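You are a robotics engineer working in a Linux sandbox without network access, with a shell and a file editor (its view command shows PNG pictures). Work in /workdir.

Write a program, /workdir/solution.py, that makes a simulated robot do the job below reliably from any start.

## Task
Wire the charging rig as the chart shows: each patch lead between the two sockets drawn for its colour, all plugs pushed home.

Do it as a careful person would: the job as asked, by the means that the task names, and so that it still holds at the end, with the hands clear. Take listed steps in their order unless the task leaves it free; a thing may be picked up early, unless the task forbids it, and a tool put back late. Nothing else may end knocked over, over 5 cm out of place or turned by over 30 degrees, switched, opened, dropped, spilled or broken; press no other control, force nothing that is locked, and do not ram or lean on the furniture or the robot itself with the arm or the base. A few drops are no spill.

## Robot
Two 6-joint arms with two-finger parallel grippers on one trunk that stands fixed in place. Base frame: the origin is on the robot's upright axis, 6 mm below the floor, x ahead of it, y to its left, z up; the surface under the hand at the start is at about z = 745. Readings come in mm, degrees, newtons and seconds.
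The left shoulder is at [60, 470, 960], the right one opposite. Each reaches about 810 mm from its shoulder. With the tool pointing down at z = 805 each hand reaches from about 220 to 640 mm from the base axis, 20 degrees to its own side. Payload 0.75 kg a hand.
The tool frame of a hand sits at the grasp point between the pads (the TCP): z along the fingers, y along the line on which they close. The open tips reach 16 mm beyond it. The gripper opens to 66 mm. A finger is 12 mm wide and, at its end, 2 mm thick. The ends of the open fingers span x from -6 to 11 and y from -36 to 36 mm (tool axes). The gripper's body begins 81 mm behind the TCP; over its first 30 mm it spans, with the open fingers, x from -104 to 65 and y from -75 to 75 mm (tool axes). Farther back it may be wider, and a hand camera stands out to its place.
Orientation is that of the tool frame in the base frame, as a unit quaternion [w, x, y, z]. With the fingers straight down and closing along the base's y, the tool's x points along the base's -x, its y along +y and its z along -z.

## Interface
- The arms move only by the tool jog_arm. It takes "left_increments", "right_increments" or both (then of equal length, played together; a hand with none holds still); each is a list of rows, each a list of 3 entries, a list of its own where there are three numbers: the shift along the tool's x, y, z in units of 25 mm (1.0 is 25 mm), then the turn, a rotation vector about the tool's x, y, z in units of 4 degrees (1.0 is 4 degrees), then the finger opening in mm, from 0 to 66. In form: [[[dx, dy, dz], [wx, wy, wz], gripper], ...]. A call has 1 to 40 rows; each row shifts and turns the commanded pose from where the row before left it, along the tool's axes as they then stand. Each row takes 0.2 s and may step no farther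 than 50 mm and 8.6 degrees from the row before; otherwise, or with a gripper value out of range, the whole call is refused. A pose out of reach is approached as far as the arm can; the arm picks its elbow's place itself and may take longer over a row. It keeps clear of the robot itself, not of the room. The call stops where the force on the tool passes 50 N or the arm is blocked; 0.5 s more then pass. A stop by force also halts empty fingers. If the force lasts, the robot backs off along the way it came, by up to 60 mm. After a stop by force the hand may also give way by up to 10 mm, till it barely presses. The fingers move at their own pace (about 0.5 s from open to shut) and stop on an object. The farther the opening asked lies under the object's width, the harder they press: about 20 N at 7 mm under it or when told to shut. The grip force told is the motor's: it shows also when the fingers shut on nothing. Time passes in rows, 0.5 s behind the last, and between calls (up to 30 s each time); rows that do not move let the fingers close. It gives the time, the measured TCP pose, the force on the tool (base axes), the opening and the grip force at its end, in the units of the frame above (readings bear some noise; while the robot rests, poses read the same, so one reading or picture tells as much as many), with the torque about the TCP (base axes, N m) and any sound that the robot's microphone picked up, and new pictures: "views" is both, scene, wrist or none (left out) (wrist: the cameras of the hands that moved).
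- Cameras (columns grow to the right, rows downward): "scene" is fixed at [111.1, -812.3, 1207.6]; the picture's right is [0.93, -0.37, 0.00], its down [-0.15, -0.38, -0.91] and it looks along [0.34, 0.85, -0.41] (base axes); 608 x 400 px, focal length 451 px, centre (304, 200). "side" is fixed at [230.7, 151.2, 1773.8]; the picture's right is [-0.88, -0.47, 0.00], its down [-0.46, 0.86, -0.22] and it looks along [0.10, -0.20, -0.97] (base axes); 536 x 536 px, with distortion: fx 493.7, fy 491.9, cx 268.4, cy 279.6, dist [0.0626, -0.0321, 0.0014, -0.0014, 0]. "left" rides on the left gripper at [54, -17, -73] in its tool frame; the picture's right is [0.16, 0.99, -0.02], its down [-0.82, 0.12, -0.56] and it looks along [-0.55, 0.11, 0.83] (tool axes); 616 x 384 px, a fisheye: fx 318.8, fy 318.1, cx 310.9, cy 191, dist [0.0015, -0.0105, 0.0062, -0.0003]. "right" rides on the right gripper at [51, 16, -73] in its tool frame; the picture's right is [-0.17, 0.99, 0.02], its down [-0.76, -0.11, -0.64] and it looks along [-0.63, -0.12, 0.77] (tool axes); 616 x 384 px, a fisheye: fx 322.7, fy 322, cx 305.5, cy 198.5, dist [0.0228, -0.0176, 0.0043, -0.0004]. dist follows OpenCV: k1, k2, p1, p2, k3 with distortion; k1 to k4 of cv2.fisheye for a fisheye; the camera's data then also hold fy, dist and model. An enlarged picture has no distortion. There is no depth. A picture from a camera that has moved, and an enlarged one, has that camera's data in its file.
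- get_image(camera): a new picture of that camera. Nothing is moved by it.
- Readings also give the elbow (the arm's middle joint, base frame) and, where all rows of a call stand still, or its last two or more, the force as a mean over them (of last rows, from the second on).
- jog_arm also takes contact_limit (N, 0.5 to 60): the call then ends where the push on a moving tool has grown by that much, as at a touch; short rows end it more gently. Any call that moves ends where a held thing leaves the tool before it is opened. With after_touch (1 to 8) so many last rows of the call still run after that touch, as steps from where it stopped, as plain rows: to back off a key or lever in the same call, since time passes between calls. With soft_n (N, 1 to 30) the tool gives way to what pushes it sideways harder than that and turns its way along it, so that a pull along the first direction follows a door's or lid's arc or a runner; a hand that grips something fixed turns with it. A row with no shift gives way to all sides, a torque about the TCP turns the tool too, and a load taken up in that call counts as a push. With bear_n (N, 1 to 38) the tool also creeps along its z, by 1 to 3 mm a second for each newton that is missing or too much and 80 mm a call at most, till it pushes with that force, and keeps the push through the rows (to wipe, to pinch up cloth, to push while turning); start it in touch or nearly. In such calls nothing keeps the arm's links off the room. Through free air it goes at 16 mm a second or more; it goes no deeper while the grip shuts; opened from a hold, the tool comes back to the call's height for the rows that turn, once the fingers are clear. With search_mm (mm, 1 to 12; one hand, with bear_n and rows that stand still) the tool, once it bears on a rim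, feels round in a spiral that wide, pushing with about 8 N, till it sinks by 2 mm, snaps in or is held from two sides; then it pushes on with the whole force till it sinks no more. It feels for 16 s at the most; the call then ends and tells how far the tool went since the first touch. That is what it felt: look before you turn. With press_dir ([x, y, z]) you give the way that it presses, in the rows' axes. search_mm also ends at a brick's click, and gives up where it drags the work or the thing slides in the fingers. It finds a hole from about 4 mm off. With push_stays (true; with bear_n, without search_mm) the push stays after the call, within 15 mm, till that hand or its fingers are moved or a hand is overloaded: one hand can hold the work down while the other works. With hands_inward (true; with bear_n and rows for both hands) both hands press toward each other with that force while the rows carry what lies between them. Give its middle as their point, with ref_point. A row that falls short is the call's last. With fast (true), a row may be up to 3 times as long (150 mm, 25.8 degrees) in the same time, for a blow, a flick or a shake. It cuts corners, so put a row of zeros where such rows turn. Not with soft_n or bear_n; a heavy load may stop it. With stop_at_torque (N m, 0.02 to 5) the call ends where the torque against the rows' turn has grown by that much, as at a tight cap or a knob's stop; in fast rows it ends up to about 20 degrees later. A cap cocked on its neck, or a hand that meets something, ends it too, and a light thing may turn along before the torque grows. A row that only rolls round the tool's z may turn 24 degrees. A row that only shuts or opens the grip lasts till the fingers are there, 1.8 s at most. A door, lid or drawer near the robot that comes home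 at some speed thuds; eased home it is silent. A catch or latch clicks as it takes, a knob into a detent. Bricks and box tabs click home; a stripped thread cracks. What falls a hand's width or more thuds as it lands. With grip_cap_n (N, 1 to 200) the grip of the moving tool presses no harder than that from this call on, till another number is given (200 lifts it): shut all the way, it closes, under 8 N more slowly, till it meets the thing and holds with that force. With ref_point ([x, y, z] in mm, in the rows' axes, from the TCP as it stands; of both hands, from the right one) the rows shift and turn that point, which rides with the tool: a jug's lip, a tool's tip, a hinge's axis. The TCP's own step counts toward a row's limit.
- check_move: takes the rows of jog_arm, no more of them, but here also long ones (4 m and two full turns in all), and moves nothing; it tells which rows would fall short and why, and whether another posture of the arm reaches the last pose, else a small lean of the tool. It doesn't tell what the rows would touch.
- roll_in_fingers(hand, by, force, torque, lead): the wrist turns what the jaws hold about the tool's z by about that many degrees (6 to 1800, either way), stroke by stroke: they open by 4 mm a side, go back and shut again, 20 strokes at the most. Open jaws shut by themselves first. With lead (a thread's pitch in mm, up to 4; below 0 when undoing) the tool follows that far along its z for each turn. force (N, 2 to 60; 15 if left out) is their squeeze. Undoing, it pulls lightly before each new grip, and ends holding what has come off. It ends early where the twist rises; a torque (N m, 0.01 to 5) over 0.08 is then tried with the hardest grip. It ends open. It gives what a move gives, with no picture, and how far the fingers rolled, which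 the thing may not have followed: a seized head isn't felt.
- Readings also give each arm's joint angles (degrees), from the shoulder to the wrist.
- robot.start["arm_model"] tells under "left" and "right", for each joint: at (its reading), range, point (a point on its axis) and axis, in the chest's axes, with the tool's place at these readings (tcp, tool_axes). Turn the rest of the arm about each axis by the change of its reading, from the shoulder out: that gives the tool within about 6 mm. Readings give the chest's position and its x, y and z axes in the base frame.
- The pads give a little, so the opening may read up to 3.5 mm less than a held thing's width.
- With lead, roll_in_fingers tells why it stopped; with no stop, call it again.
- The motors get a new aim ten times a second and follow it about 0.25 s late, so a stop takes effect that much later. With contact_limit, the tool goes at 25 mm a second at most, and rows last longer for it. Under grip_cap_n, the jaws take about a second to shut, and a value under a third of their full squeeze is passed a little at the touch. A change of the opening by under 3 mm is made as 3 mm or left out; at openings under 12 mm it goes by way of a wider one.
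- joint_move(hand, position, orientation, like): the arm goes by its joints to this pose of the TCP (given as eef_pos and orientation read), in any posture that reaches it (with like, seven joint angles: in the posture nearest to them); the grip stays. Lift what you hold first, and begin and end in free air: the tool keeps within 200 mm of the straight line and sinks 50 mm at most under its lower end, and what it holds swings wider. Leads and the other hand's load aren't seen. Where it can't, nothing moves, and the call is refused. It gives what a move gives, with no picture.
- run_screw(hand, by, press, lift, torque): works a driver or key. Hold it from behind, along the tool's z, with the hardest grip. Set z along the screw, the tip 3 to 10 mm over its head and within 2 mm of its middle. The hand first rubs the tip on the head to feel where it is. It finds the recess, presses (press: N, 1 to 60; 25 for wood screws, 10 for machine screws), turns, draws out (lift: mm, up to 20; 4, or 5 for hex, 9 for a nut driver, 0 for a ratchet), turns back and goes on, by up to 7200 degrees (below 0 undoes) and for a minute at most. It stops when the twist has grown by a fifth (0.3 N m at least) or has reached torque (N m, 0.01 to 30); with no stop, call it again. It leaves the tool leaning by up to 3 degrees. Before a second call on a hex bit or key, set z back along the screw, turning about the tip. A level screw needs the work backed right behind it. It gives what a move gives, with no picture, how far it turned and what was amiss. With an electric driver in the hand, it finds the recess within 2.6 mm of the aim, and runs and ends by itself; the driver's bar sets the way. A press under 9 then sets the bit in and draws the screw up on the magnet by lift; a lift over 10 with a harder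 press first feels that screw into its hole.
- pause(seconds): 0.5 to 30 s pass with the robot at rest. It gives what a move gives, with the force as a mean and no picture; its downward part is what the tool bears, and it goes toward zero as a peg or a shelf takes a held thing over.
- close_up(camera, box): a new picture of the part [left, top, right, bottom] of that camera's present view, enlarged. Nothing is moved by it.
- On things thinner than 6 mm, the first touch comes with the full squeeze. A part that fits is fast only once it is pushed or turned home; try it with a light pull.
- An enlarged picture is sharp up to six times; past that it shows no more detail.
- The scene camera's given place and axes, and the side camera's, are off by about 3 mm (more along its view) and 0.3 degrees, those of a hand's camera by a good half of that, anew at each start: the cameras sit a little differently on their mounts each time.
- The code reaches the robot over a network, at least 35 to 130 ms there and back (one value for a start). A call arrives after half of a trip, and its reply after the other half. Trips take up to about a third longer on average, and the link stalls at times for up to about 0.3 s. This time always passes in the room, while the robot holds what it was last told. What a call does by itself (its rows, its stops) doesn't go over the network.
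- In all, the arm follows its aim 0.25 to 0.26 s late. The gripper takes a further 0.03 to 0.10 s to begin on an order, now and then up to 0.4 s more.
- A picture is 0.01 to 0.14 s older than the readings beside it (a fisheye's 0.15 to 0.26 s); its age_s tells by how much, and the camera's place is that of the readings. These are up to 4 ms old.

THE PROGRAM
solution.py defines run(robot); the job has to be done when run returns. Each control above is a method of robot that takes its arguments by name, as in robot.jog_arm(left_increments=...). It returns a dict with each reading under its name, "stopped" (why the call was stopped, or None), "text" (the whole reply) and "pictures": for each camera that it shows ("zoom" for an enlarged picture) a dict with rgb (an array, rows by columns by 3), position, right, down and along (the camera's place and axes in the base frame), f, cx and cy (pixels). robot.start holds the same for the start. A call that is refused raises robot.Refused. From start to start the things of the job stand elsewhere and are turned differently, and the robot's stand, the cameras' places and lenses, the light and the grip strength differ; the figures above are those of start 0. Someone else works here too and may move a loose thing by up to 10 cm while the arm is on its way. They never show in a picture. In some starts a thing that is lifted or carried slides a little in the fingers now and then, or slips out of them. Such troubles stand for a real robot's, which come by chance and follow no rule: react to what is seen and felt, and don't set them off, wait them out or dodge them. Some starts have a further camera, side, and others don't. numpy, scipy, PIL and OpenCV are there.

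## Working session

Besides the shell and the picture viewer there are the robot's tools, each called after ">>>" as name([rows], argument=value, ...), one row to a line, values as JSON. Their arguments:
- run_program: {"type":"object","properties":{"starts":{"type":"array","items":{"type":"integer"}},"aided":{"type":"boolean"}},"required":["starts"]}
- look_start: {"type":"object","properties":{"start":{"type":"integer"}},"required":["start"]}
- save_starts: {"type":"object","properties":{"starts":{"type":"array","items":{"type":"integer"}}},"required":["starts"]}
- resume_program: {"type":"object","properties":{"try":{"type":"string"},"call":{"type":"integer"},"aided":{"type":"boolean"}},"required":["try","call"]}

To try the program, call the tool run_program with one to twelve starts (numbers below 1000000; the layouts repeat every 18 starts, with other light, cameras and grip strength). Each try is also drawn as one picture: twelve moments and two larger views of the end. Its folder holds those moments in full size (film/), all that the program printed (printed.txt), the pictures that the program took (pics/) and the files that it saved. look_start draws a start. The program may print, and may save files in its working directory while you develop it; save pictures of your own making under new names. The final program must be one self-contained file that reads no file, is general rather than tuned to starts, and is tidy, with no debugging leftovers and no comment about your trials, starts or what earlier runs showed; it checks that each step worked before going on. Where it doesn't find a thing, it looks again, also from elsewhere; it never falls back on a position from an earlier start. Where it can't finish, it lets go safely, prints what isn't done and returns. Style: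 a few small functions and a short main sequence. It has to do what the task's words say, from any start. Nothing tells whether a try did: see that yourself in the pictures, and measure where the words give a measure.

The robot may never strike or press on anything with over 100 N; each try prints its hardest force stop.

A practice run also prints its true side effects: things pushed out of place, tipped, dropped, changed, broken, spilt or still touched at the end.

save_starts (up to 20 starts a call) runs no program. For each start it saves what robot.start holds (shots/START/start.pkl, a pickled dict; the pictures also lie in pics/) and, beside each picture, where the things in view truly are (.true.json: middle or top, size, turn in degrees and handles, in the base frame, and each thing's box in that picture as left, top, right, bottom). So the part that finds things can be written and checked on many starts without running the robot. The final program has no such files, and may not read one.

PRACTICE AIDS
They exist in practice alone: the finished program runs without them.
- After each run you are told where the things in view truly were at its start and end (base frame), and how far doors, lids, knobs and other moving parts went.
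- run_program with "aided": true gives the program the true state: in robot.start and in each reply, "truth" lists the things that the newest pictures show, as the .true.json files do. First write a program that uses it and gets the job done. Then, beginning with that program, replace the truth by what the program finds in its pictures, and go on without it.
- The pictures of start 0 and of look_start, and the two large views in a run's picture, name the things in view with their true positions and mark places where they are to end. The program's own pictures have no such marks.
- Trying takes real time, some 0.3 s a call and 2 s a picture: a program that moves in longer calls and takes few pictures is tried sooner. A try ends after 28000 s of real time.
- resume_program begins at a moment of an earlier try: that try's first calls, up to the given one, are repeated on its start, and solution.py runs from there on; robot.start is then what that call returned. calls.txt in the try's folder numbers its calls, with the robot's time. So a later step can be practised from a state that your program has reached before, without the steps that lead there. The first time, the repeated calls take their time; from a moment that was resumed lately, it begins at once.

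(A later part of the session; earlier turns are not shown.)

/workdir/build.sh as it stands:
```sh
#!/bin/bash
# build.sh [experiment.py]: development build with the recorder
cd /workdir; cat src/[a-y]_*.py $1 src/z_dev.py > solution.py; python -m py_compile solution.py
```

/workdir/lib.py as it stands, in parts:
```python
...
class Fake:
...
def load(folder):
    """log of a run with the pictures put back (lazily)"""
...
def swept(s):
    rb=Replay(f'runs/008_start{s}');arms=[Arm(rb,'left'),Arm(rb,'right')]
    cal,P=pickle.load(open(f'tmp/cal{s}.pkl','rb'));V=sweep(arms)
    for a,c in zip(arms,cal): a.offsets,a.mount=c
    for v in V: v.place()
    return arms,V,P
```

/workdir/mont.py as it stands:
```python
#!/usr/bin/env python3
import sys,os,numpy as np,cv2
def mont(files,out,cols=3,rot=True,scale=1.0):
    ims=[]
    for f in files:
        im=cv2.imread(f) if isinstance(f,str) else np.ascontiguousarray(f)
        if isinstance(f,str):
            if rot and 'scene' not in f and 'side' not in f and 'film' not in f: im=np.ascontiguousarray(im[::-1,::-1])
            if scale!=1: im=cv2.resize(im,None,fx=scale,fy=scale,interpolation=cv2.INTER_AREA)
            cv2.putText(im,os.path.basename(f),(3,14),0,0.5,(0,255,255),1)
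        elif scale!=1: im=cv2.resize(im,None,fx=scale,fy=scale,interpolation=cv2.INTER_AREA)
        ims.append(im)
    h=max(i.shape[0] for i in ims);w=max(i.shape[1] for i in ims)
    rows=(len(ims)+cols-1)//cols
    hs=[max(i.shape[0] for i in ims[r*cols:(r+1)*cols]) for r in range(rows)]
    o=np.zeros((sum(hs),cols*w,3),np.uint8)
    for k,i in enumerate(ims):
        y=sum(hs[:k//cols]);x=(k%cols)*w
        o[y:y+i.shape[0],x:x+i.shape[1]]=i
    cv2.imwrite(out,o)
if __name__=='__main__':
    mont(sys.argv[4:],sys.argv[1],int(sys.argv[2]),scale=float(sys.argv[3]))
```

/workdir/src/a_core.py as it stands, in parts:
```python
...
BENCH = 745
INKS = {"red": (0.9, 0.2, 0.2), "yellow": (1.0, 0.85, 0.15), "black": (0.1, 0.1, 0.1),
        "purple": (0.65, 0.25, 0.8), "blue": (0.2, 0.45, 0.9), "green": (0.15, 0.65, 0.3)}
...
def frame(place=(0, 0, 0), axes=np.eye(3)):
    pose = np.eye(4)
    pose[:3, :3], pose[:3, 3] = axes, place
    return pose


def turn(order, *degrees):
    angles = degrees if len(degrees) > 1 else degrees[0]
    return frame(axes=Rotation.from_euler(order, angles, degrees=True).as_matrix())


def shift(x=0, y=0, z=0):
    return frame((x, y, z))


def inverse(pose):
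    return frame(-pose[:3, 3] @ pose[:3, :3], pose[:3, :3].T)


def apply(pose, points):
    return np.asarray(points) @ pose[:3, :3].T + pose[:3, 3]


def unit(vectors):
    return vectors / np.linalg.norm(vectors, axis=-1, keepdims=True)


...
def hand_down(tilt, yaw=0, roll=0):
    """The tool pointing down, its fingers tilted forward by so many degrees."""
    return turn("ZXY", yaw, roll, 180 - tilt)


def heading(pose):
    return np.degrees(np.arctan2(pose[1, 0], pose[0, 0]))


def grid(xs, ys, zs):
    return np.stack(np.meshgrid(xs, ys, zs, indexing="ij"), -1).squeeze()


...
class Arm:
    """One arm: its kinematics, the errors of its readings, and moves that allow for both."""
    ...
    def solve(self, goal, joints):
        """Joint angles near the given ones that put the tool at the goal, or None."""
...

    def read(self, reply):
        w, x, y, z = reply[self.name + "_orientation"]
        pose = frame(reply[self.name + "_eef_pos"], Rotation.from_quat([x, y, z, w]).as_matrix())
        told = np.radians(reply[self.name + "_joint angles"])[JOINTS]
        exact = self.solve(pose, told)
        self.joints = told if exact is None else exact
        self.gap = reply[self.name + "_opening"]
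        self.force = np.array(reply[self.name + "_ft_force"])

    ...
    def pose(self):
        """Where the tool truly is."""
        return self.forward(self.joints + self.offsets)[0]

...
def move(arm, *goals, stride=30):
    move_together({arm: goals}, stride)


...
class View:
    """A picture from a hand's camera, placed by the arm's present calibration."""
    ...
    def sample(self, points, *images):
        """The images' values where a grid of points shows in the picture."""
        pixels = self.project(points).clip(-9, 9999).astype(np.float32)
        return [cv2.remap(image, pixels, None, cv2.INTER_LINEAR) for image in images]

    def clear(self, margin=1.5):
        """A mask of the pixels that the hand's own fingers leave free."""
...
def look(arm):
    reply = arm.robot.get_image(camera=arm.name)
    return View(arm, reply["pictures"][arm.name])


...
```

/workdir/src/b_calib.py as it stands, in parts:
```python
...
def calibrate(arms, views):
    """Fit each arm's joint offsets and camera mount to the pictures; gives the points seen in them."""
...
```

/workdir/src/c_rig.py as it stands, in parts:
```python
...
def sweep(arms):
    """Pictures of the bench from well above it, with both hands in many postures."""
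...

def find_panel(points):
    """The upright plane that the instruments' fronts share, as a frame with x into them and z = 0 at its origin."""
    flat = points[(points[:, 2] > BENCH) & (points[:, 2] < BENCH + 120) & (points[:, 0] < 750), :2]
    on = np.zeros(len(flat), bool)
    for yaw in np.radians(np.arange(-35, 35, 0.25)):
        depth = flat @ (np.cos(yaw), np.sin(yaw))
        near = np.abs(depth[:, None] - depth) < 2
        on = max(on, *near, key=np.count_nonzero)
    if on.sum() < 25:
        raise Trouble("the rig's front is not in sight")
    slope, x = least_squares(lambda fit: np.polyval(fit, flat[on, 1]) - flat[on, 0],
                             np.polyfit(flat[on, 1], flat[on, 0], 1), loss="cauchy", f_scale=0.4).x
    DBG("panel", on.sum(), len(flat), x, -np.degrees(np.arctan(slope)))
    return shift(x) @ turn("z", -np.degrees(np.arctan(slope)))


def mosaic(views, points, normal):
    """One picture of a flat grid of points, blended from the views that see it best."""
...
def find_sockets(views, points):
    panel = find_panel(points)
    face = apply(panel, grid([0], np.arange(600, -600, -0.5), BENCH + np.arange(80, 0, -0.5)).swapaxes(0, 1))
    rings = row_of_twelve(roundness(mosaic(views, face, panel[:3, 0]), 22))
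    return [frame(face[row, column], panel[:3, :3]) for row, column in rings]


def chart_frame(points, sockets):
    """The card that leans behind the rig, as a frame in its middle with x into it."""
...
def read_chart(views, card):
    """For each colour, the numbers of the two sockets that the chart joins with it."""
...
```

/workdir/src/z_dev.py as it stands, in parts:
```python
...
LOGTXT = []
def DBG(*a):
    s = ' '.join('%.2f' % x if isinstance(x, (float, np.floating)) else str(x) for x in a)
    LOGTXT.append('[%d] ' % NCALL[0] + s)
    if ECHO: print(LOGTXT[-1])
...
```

View /workdir/tmp/m.png

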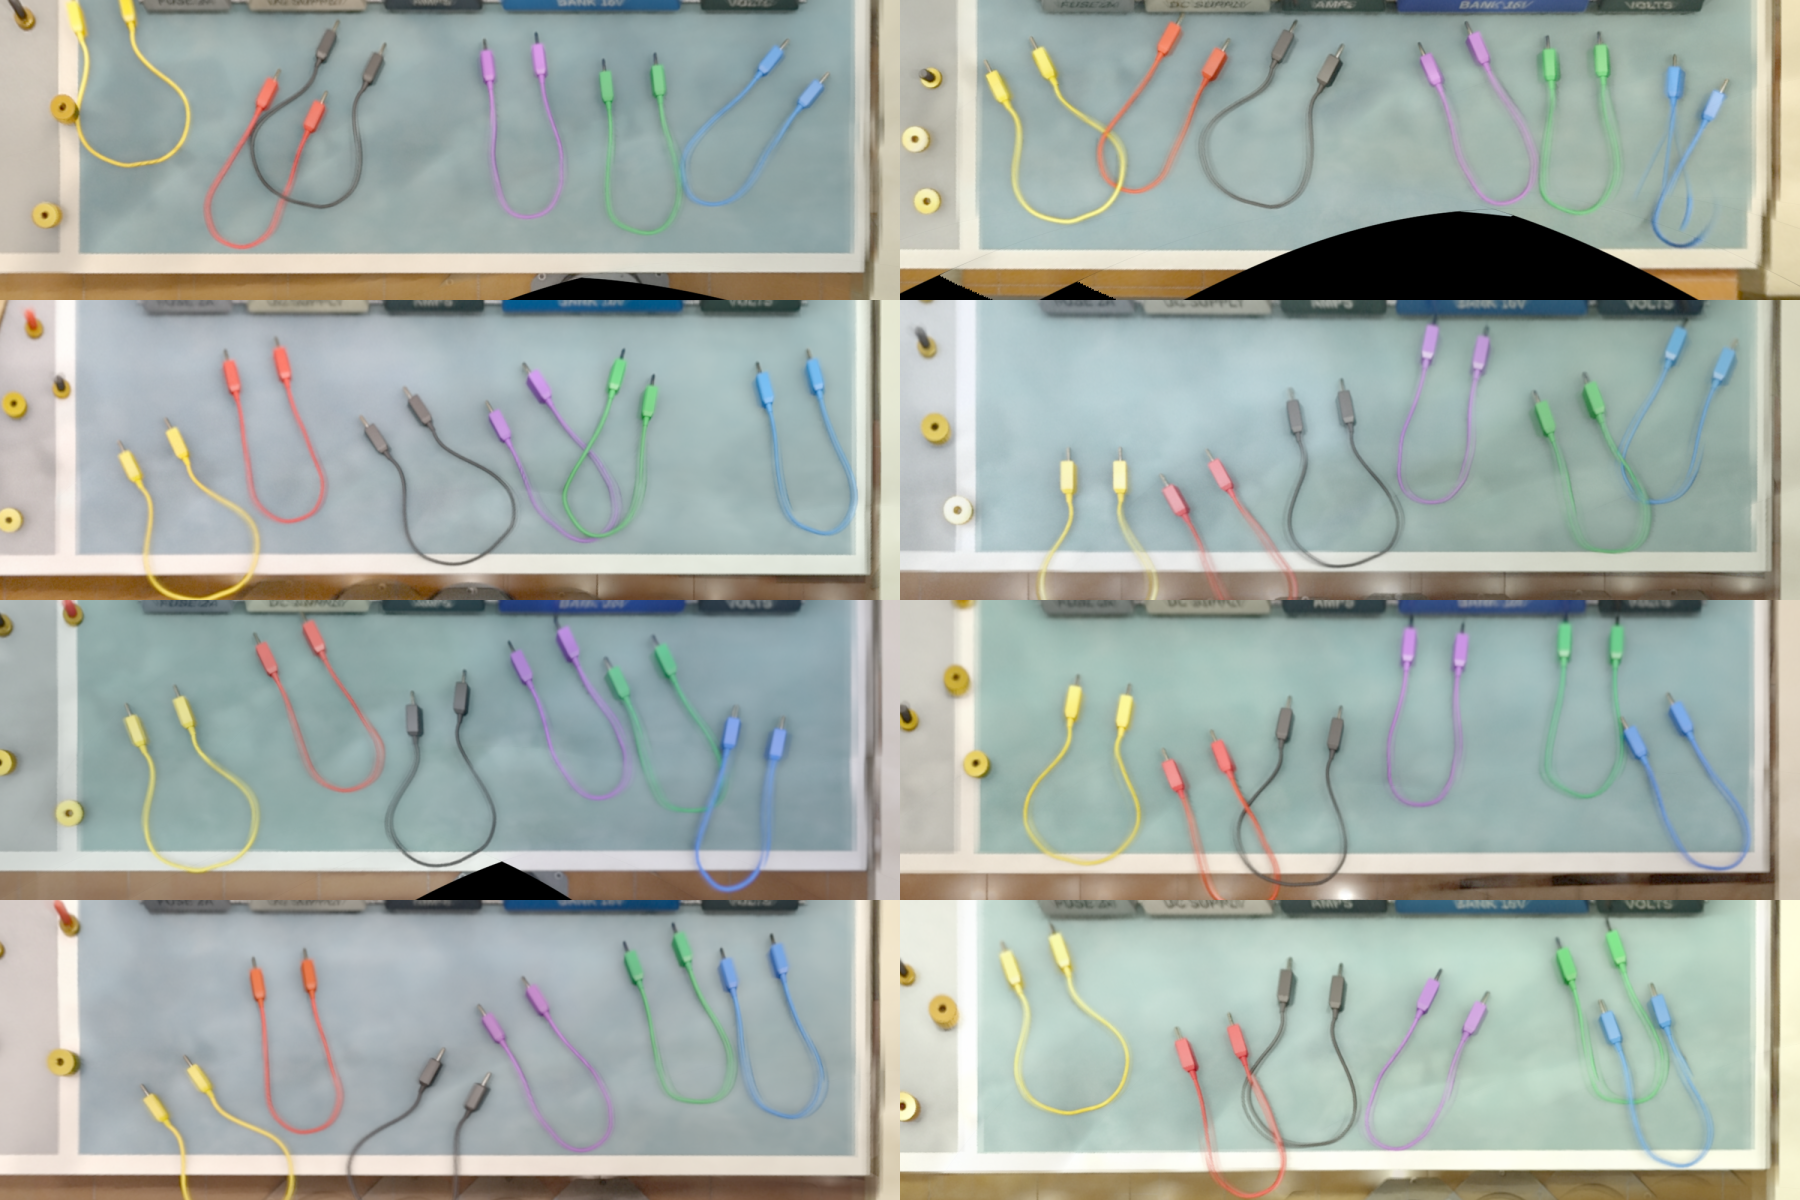

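```bash
cd /workdir; cat > t4.py <<'E'
from lib import *
import lib
L=pickle.load(open(f'runs/007_start0/log.pkl','rb'))
rb=Fake(L[0][2]);a=Arm(rb,'left');a.offsets,a.mount=pickle.load(open('tmp/cal0.pkl','rb'))[0][0];Z=[]
for i,(h,c,r) in enumerate(L):
    if h=='zoom' and 'left' in L[i-1][2].get('pictures',{}):
        a.read(L[i-1][2]);Z.append(View(a,r['pictures']['zoom']))
def tri(*uv):
    A=0;b=0
    for z,u in zip(Z,uv):
        d=unit(z.pose[:3,:3]@np.r_[(np.array(z.rgb.shape[1::-1])-1-np.array(u)-z.centre)/z.focal,1]);M=np.eye(3)-np.outer(d,d);A=A+M;b=b+M@z.pose[:3,3]
    return np.linalg.solve(A,b)
P=dict(fl=tri((265,194),(254,262)),fr=tri((351,204),(320,232)),rl=tri((222,366),(400,352)),rr=tri((315,378),(462,307)),cl=tri((231,407),(438,372)),cr=tri((295,417),(475,340)),cone=tri((249,487),(505,408)),tip=tri((330,130),(206,237)))
x=unit(P['fl']+P['fr']-P['rl']-P['rr']);F=frame((P['fl']+P['fr'])/2-[0,0,6])@turn('z',np.degrees(np.arctan2(x[1],x[0])));print(F,heading(F))
for k in P: print(k,apply(inverse(F),P[k]))
lib.ECHO=False
D={}
for s in range(9):
    arms,V,P=swept(s);S=find_sockets(V,P);mid=(S[0]+S[-1])/2;pickle.dump(S,open(f'tmp/sock{s}.pkl','wb'))
    g=apply(mid,grid(np.arange(-20,-230,-5.),np.arange(370,-350,-5.),[-44]))
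    for v in V:
        cl=v.clear();c,m=v.sample(g,v.rgb,cl)
        if m.sum()<300: continue
        mat=np.median(c[m>0],0);D.setdefault('mat',[]).append(np.log(mat/255))
        for t in arms[0].robot.start['truth']:
            if 'plug' in t['name'] and abs(t['yaw']+90)<50:
                p=apply(frame(t['centre'])@turn('z',t['yaw']+90),grid(np.arange(-15,0,2.),[-1,0,1],[0]))
                c,m=v.sample(p,v.rgb,cl)
                if m.all() and np.linalg.norm(p[0,0]-v.pose[:3,3])<320: D.setdefault(t['name'],[]).append(np.log((np.median(c.reshape(-1,3),0)+8)/(mat+8)))
for k,d in D.items():
    d=np.array(d);f=np.c_[d.max(1),d[:,0]-d[:,1],d[:,2]-d[:,1]];print(k,len(d),*np.percentile(f,[1,50,99],axis=0).T)
E
python t4.py
```

```text
[[  0.93   0.37   0.   511.76]
 [ -0.37   0.93   0.   291.03]
 [  0.     0.     1.   754.63]
 [  0.     0.     0.     1.  ]] -21.826236294723454
fl [-0.2   6.04  6.31]
fr [ 0.2  -6.04  5.69]
rl [-25.73   5.86   4.97]
rr [-25.6   -5.86   5.54]
cl [-30.03   3.8    3.09]
cr [-29.66  -4.1    3.18]
cone [-37.83  -0.03  -0.57]
tip [17.51  0.01 -0.17]
mat 202 [-0.89 -0.66 -0.32] [-0.32 -0.24 -0.07] [-0.15 -0.01  0.1 ]
black patch plug 98 [-2.09 -0.54 -0.03] [-0.1   0.23  0.37] [-0.12 -0.05  0.04]
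yellow patch plug 61 [-0.    0.61  0.94] [0.11 0.3  0.46] [-1.92 -0.86 -0.37]
purple patch plug 95 [-0.64  0.2   0.64] [0.36 0.72 1.02] [0.38 0.7  1.19]
red patch plug 85 [-0.17  0.54  0.95] [0.76 1.27 2.17] [-0.89 -0.17  0.14]
blue patch plug 67 [-0.23  0.4   0.62] [-1.44 -0.34 -0.12] [0.28 0.54 0.82]
```

```bash
cd /workdir; python - <<'E'
s=open('src/a_core.py').read()
s=s.replace('''    def read(self, reply):''','''    def ease(self, goal):
        """By how many degrees a pose stays clear of the arm's limits, full stretch and straight wrist."""
        joints = self.solve(goal, self.zero)
        if joints is None:
            return -180
        room = np.degrees(np.abs(self.limits - joints[:, None]).min()) * np.all(joints == joints.clip(*self.limits.T))
        _, _, elbow, twist, wrist, _ = np.degrees(joints)
        return min(2 * room - 10, elbow - 32, wrist - 14, 100 - abs(twist))

    def read(self, reply):''')
open('src/a_core.py','w').write(s)
s=open('src/c_rig.py').read()
s=s.replace('''def find_panel(''','''def park(arm):
    above = shift(*arm.pose[:2, 3], BENCH + 190) @ hand_down(20)
    move(arm, shift(-30) @ above, shift(330, 440 * arm.side, BENCH + 230) @ hand_down(10))


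def near_views(arm, sockets):
    """Pictures of the sockets that the arm reaches, in the postures that it will work in."""
    views = []
    for k, socket in enumerate(sockets[::arm.side]):
        for back, up, tilt, yaw in ((70, 35, 20, 0), (110, 70, 5, -25))[k % 2], ((90, 50, 35, -25), (80, 60, 25, 20))[k % 2]:
            goals = [socket @ shift(-back, 0, up) @ hand_down(tilt, yaw * arm.side, -roll * arm.side) for roll in (0, 15, 25)]
            goals = [goal for goal in goals if arm.ease(goal) > 8]
            if goals:
                move(arm, goals[0])
                views.append(look(arm))
    park(arm)
    return views


def find_panel(''')
open('src/c_rig.py','w').write(s)
E
cat > src/d_plug.py <<'E'


# ---------------------------------------------------------------- plugs

# Each lead's colour against the mat: the logarithms of red and of blue over green.
TINTS = {"red": (1.15, -0.17), "yellow": (0.2, -0.8), "purple": (0.6, 0.7), "blue": (-0.45, 0.5), "green": (-0.65, -0.4)}


def likeness(rgb, mat, colour):
    """How much each pixel looks like a lead of this colour, from 0 to 1."""
    ratio = np.log((rgb + np.float32(8)) / (mat + 8)).astype(np.float32)
    tint = ratio[..., ::2] - ratio[..., 1:2] - np.float32([0.1, 0])
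    if colour == "black":
        return ((tint[..., 0] - ratio.max(-1) - 0.1) / 0.3).clip(0, 1) * (3 - 6 * np.linalg.norm(tint, axis=-1)).clip(0, 1)
    own, every = np.float32(TINTS[colour]), unit(np.float32(list(TINTS.values())))
    nearest = (tint @ every.T).argmax(-1) == list(TINTS).index(colour)
    return ((tint @ own / (own @ own) - 0.35) / 0.3).clip(0, 1) * nearest


def plug_pattern(yaw):
    """Weights that favour a plug's body with a cord behind it and nothing round it, at 1 mm a pixel."""
    x, y, _ = np.moveaxis(apply(turn("z", -yaw), grid(range(-40, 41), range(-40, 41), [0])), -1, 0)
    x, y = x - 14, np.abs(y)
    parts = ((1, (x > -28) & (x < -1) & (y < 4.5)), (0.3, (x > -48) & (x < -30) & (y < 1.5)),
             (-0.3, (x > 3) & (x < 20) & (y < 1.5)), (-0.5, (x > 4) & (x < 10) & (y < 10)),
             (-1, (x > -48) & (x < 6) & (y > np.where(x < -36, 6, 9)) & (y < 13)))
    return sum(weight * part / part.sum() for weight, part in parts)


def spot_plugs(views, area, colours):
    """The poses of the plugs that lie in a level grid of points, by colour, the clearest first."""
    rgb = mosaic(views, area, (0, 0, 1)) ** 2 * 255
    seen = rgb.any(-1)
    axes = frame(axes=np.transpose([area[1, 0] - area[0, 0], area[0, 1] - area[0, 0], (0, 0, 1)]))
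    found = {}
    for colour in colours:
        image = likeness(rgb, np.median(rgb[seen], 0), colour) * seen
        scores = np.array([cv2.filter2D(image, -1, plug_pattern(yaw), borderType=cv2.BORDER_CONSTANT) for yaw in range(0, 360, 5)])
        best = scores.max(0)
        peaks = sorted(map(tuple, np.argwhere((best == ndimage.maximum_filter(best, 25)) & (best > 0.6))), key=lambda p: -best[p])
        found[colour] = [frame(area[p]) @ axes @ turn("z", 5 * scores[:, p[0], p[1]].argmax()) @ shift(14) for p in peaks]
        DBG("spot", colour, *[np.r_[f[:2, 3], heading(f), best[p]] for f, p in zip(found[colour], peaks)])
    return found
E
cat > t3.py <<'E'
from lib import *
import lib
for s in range(9):
    arms,V,P=swept(s);S=pickle.load(open(f'tmp/sock{s}.pkl','rb'));mid=(S[0]+S[-1])/2
    lib.ECHO=False;LOGTXT.clear();F=spot_plugs(V,apply(mid,grid(range(-300,-3),range(-450,480),[-37])),INKS)
    import re
    print(s,[re.findall(r'([\d.]+) *\]',l)[1:] for l in LOGTXT])
    E=[]
    for t in arms[0].robot.start['truth']:
        if 'plug' in t['name'] and abs(t['yaw']+90)<50:
            T=frame(t['centre'])@turn('z',t['yaw']+90)@shift(10.5);E.append(min((np.r_[(inverse(T)@f)[:2,3],heading(inverse(T)@f)] for f in F[t['name'].split()[0]]),key=lambda e:np.hypot(*e[:2])))
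    print('    ',np.mean(E,0),np.abs(E).max(0))
E
time python t3.py
```

```text
0 [['1.3', '1.3', '0.67', '0.64'], ['1.3', '1.3', '1.15', '1.07', '0.95', '0.9', '0.9', '0.87', '0.87', '0.86', '0.86', '0.86', '0.86', '0.84', '0.83', '0.83', '0.83', '0.78', '0.76', '0.74', '0.73', '0.73', '0.73', '0.73', '0.73', '0.72', '0.72', '0.69', '0.69', '0.69', '0.63', '0.63', '0.62'], ['1.17', '1.12', '1.06', '0.93', '0.93', '0.89', '0.84', '0.83', '0.73', '0.72', '0.69'], ['1.3', '1.3', '1.3', '1.3', '1.3', '1.3', '1.3'], ['1.29', '1.28', '0.87', '0.82', '0.75', '0.75', '0.74'], ['1.29', '1.23', '0.94', '0.89', '0.79', '0.76']]
     [ 7.47  0.73 -0.35] [8.58 4.85 7.15]
1 [['1.3', '1.3', '1.3', '1.3', '0.77', '0.75', '0.74', '0.72', '0.72', '0.71', '0.69'], ['1.27', '1.11', '1.', '0.98', '0.96', '0.92', '0.87', '0.86', '0.86', '0.86', '0.86', '0.83', '0.81', '0.79', '0.78', '0.78', '0.78', '0.78', '0.78', '0.78', '0.78', '0.78', '0.78', '0.78', '0.77', '0.76', '0.73', '0.62'], ['1.26', '1.18', '1.15', '1.11', '0.94', '0.92', '0.92', '0.91', '0.84', '0.82', '0.78', '0.73', '0.68'], ['1.3', '1.3', '0.7', '0.69', '0.67', '0.66', '0.64'], ['1.3', '1.3', '0.86', '0.84', '0.78', '0.77', '0.74'], ['1.3', '1.3', '1.3', '1.3', '1.3', '1.3', '1.3', '1.3', '0.89', '0.87', '0.84', '0.84', '0.8', '0.79']]
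     [ 4.27 -1.25  0.35] [12.08  4.33  5.45]
2 [['1.3', '1.3', '0.71', '0.7', '0.69', '0.68', '0.67', '0.64', '0.63', '0.61'], ['1.3', '1.3', '1.16', '1.16', '1.', '0.93', '0.93', '0.92', '0.88', '0.87', '0.86', '0.86', '0.83', '0.83', '0.82', '0.82', '0.8', '0.78', '0.76', '0.76', '0.76', '0.75', '0.75', '0.74', '0.74', '0.7', '0.69', '0.68', '0.66', '0.66', '0.66', '0.66', '0.66', '0.65', '0.61'], ['1.23', '1.17', '1.15', '0.96', '0.95', '0.89', '0.89', '0.82', '0.75', '0.75', '0.75', '0.71', '0.69', '0.66', '0.64', '0.63', '0.63', '0.62'], ['1.3', '1.3', '0.68', '0.64', '0.64'], ['1.3', '1.24', '1.24', '1.24', '1.24', '1.24', '0.91', '0.76', '0.74', '0.71', '0.68'], ['1.28', '1.2', '0.94', '0.87', '0.85', '0.84', '0.8', '0.78', '0.75']]
     [ 6.02 -4.15 -2.3 ] [15.79  9.45 13.05]
3 [['1.3', '1.3', '0.88', '0.87', '0.67', '0.67', '0.66', '0.65', '0.62'], ['1.3', '1.3', '1.3', '1.02', '0.86', '0.86', '0.86', '0.86', '0.86', '0.84', '0.84', '0.82', '0.78', '0.78', '0.76', '0.76', '0.74', '0.74', '0.73', '0.7', '0.66', '0.63', '0.63', '0.63', '0.63', '0.61', '0.61', '0.61', '0.61'], ['1.23', '1.1', '1.', '0.95', '0.93', '0.87', '0.83', '0.81', '0.8', '0.76', '0.75', '0.74', '0.74', '0.63'], ['1.3', '1.28', '0.68'], ['1.27', '1.26', '0.89', '0.78', '0.77', '0.75', '0.73', '0.72', '0.7'], ['1.3', '1.28', '0.98', '0.92', '0.89', '0.81', '0.79']]
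     [ 5.35 -4.79 -0.75] [8.43 7.19 3.55]
4 [['1.2', '1.1', '1.09', '0.91', '0.66'], ['1.17', '0.94', '0.88', '0.8', '0.79', '0.71', '0.69', '0.69', '0.64', '0.64', '0.64'], ['1.12', '1.1', '1.07', '1.01', '0.99', '0.97', '0.96', '0.94', '0.9', '0.89', '0.82', '0.82', '0.82', '0.8', '0.79', '0.78', '0.78', '0.78', '0.78', '0.77', '0.77', '0.77', '0.77', '0.76', '0.76', '0.75', '0.74', '0.73', '0.73', '0.72', '0.71', '0.71', '0.7', '0.69', '0.69', '0.68', '0.67', '0.67', '0.65', '0.64', '0.64', '0.64', '0.62', '0.61'], ['1.26', '1.24', '0.64'], ['1.27', '1.26', '0.72', '0.7', '0.69', '0.66', '0.66'], ['1.17', '1.16', '0.94', '0.91', '0.87', '0.83', '0.81']]
     [ 5.29 -5.67 -0.09] [8.07 8.61 5.79]
5 [['1.3', '1.3', '1.3', '0.71', '0.66', '0.66', '0.64', '0.64', '0.63', '0.62', '0.61'], ['1.3', '1.3', '1.3', '1.3', '0.99', '0.9', '0.88', '0.85', '0.85', '0.83', '0.81', '0.76', '0.71', '0.71', '0.66', '0.66', '0.66', '0.66', '0.66', '0.66', '0.66'], ['1.19', '1.17', '1.13', '1.03', '0.98', '0.92', '0.91', '0.9', '0.88', '0.88', '0.79', '0.75', '0.75', '0.66'], ['1.3', '1.3', '1.3', '1.3', '0.79', '0.76', '0.68', '0.67'], ['1.28', '1.21', '1.19', '1.06', '0.91', '0.88', '0.62', '0.61'], ['1.28', '1.23', '1.', '0.86', '0.82', '0.8', '0.79', '0.75']]
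     [ 8.29 -1.45  0.  ] [14.25  4.64  6.4 ]
6 [['1.3', '1.3', '1.3', '0.9', '0.88', '0.85', '0.84', '0.74', '0.74', '0.7', '0.65', '0.64', '0.62', '0.61'], ['1.3', '1.3', '0.84', '0.83', '0.82', '0.81', '0.81', '0.8', '0.8', '0.8', '0.77', '0.77', '0.77', '0.71'], ['1.23', '1.17', '1.1', '0.88', '0.86', '0.81', '0.8', '0.77', '0.74', '0.74', '0.73', '0.72', '0.71', '0.71', '0.7', '0.68', '0.68', '0.68', '0.67', '0.66', '0.62'], ['1.3', '1.3', '0.68', '0.66', '0.66', '0.66', '0.65', '0.65'], ['1.27', '1.23', '0.93', '0.87', '0.81', '0.8'], ['1.29', '1.29', '0.86', '0.81', '0.81', '0.77', '0.76', '0.74', '0.74', '0.73']]
     [ 3.46  2.25 -0.03] [6.34 4.94 5.87]
7 [['1.3', '1.3', '0.69', '0.67', '0.66', '0.66', '0.62', '0.62'], ['1.3', '1.3', '1.1', '0.97', '0.94', '0.86', '0.86', '0.86', '0.83', '0.82', '0.81', '0.79', '0.77', '0.77', '0.76', '0.76', '0.76', '0.76', '0.76', '0.75', '0.75', '0.71', '0.69', '0.69', '0.68', '0.65', '0.64', '0.64', '0.63', '0.62', '0.62', '0.62', '0.6'], ['1.08', '0.97', '0.95', '0.91', '0.87', '0.85', '0.82', '0.77', '0.75', '0.72', '0.69'], ['1.3', '1.3', '0.65', '0.64', '0.62', '0.61', '0.61'], ['1.29', '1.28', '0.83', '0.8', '0.78', '0.76', '0.74', '0.73', '0.73'], ['1.3', '1.28', '0.96', '0.87', '0.81', '0.79', '0.74']]
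     [-0.74 -1.73 -1.2 ] [4.63 7.34 7.2 ]
8 [['1.3', '1.3', '1.3', '1.3', '1.3', '1.1', '0.96', '0.76', '0.75', '0.73', '0.7', '0.68'], ['1.25', '1.25', '0.86', '0.86', '0.86', '0.86', '0.86', '0.84', '0.81', '0.81', '0.81', '0.8', '0.79', '0.74', '0.74', '0.72', '0.72', '0.72', '0.72', '0.71', '0.7', '0.7', '0.69', '0.69', '0.69', '0.68', '0.68', '0.67', '0.67', '0.66', '0.64', '0.64', '0.64', '0.63', '0.61', '0.61'], ['1.17', '1.13', '1.01', '0.98', '0.84', '0.84', '0.84', '0.81', '0.79', '0.77', '0.75', '0.73', '0.72', '0.72', '0.72', '0.72', '0.7', '0.7', '0.69', '0.69', '0.69', '0.67', '0.66', '0.66', '0.65', '0.64', '0.63', '0.63'], ['1.3', '1.3', '1.3', '1.3', '1.3', '0.64', '0.61'], ['1.3', '1.29', '0.82', '0.78', '0.76', '0.75', '0.73'], ['1.29', '1.25', '0.86', '0.86', '0.84', '0.81', '0.79', '0.76']]
     [-0.86 -2.32  1.49] [8.92 5.05 6.99]
real	0m46.753s
user	0m44.534s
sys	0m2.841s
```

```bash
cd /workdir; python - <<'E'
s=open('src/d_plug.py').read()
a=s.index('def plug_pattern')
s=s[:a]+'''def plug_score(image, thick, yaw):
    """How well each place shows a plug's body with a cord behind it and nothing round it, at 1 mm a pixel."""
    x, y, _ = np.moveaxis(apply(turn("z", -yaw), grid(range(-40, 41), range(-40, 41), [0])), -1, 0)
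    x, y = x - 14, np.abs(y)
    body = (x > -30) & (x < 1) & (y < 6)
    cord = (x > -50) & (x < -34) & (y < 1.5)
    pin = (x > 6) & (x < 22) & (y < 1.5)
    beside = (x > -45) & (x < 12) & (y < 14) & ~((x > -38) & (x < 5) & (y < 8))
    return (cv2.filter2D(thick, -1, body / body.sum() - 1.5 * beside / beside.sum())
            + cv2.filter2D(image, -1, cord / cord.sum() - pin / pin.sum()) / 4)


def spot_plugs(views, area, colours):
    """The poses of the plugs that lie in a level grid of points, by colour, the clearest first."""
    rgb = mosaic(views, area, (0, 0, 1)) ** 2 * 255
    seen = rgb.any(-1)
    axes = frame(axes=np.transpose([area[1, 0] - area[0, 0], area[0, 1] - area[0, 0], (0, 0, 1)]))
    found = {}
    for colour in colours:
        image = likeness(rgb, np.median(rgb[seen], 0), colour) * seen
        thick = cv2.morphologyEx(image, cv2.MORPH_OPEN, cv2.getStructuringElement(cv2.MORPH_ELLIPSE, (9, 9)))
        scores = np.array([plug_score(image, thick, yaw) for yaw in range(0, 360, 5)])
        best = scores.max(0)
        peaks = sorted(map(tuple, np.argwhere((best == ndimage.maximum_filter(best, 25)) & (best > 0.5))), key=lambda p: -best[p])
        found[colour] = [frame(area[p]) @ axes @ turn("z", 5 * scores[:, p[0], p[1]].argmax()) @ shift(14) for p in peaks]
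        DBG("spot", colour, *[np.r_[f[:2, 3], heading(f), best[p]] for f, p in zip(found[colour], peaks)])
    return found
'''
open('src/d_plug.py','w').write(s)
E
sed -i "s/print(s,\[re.findall(r'(\[\\\\d.\]+) \*\\\\\]',l)\[1:\] for l in LOGTXT\])/print(s,[' '.join(re.findall(r'([\\\\d.]+) *\\\\]',l)[1:]) for l in LOGTXT])/" t3.py; time python t3.py
```

```text
0 ['1.24 1.24', '1.23 1.22 0.87 0.76 0.74 0.71 0.71 0.69 0.69 0.69 0.69 0.69 0.58 0.57 0.55 0.54', '1.17 1.11 0.84 0.81 0.79', '1.24 1.24', '1.19 1.18', '1.17 1.11']
     [4.63 0.86 0.15] [6.14 4.23 7.15]
1 ['1.23 1.23', '1.08 0.99 0.87 0.83 0.74 0.74 0.67 0.65 0.56', '1.13 1.09 1.07 0.91', '1.23 1.22', '1.23 1.22', '1.24 1.23']
     [ 2.15 -1.64 15.85] [ 27.29   7.4  162.45]
2 ['1.23 1.21', '1.23 1.22 0.78 0.77 0.75 0.71 0.67 0.67 0.55 0.54 0.54 0.53 0.53 0.53 0.53 0.53 0.52', '1.12 0.96 0.84 0.77 0.73 0.55', '1.23 1.22', '1.2 1.08', '1.16 1.06']
     [ 2.96 -3.21 -0.42] [5.6  5.86 8.05]
3 ['1.24 1.24 0.5', '1.24 1.24 0.97 0.68 0.68 0.66 0.6 0.59 0.58 0.55 0.54 0.52 0.51', '1.14 0.97 0.6', '1.21 1.19', '1.16 1.15', '1.22 1.19 0.8']
     [ 3.45 -5.24 -1.25] [6.2  6.98 5.55]
4 ['1.09 0.95 0.74 0.58 0.52', '0.99 0.76 0.67 0.65 0.6', '0.91 0.85 0.83 0.79 0.78 0.78 0.78 0.7 0.69 0.67 0.67 0.65 0.63 0.6 0.58 0.58 0.55 0.53 0.53 0.53 0.51 0.5', '1.11 1.05', '1.11 1.07', '1.04 1.03']
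     [ 3.75 -5.18  0.41] [6.98 7.78 4.21]
5 ['1.24 1.24', '1.24 1.21 0.89 0.67 0.61 0.61 0.61 0.61 0.58', '1.09 1.06 0.8 0.78 0.64 0.62', '1.24 1.2', '1.14 1.02 0.74 0.7', '1.16 1.1']
     [ 5.47 -1.92 -1.  ] [6.7 4.5 4.4]
6 ['1.24 1.23 0.57', '1.23 1.21 0.67 0.63 0.61', '1.15 1.03 0.91 0.81 0.68 0.64 0.51', '1.24 1.24', '1.17 1.11', '1.15 0.99']
     [ 0.62  2.29 -0.03] [3.26 4.39 5.87]
7 ['1.22 1.21 0.52', '1.22 1.21 0.99 0.67 0.65 0.64 0.61 0.61 0.61 0.61 0.61 0.6 0.6 0.58 0.58', '0.98 0.93 0.63 0.61 0.52', '1.21 1.2', '1.19 1.16', '1.21 1.16']
     [-2.72 -1.57 -1.2 ] [4.38 5.74 7.2 ]
8 ['1.24 1.24 0.61', '1.09 1.07 0.84 0.67 0.65 0.63 0.6 0.55 0.55 0.53', '1.11 1.04 1. 0.77 0.64 0.61 0.6 0.54 0.51', '1.24 1.24', '1.2 1.18', '1.18 1.13']
     [-3.36 -3.23 -0.01] [7.98 6.56 4.01]
real	1m8.696s
user	1m6.402s
sys	0m2.917s
```

```bash
cd /workdir; cat > e1.py <<'E'

def run(robot):
    arms = [Arm(robot, 'left'), Arm(robot, 'right')]
    views = sweep(arms)
    sockets = find_sockets(views, calibrate(arms, views))
    park(arms[1])
    for arm in arms:
        views += near_views(arm, sockets)
    points = calibrate(arms, views)
    sockets = find_sockets(views, points)
    pickle.dump(([(a.offsets, a.mount, a.lag, a.command) for a in arms], points, sockets), open('state.pkl', 'wb'))
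    read_chart(views, chart_frame(points, sockets))
    for a in arms: DBG(np.degrees(a.lag), np.degrees(a.offsets), a.mount[:3])
E
./build.sh e1.py
```

```text
(no output)
```

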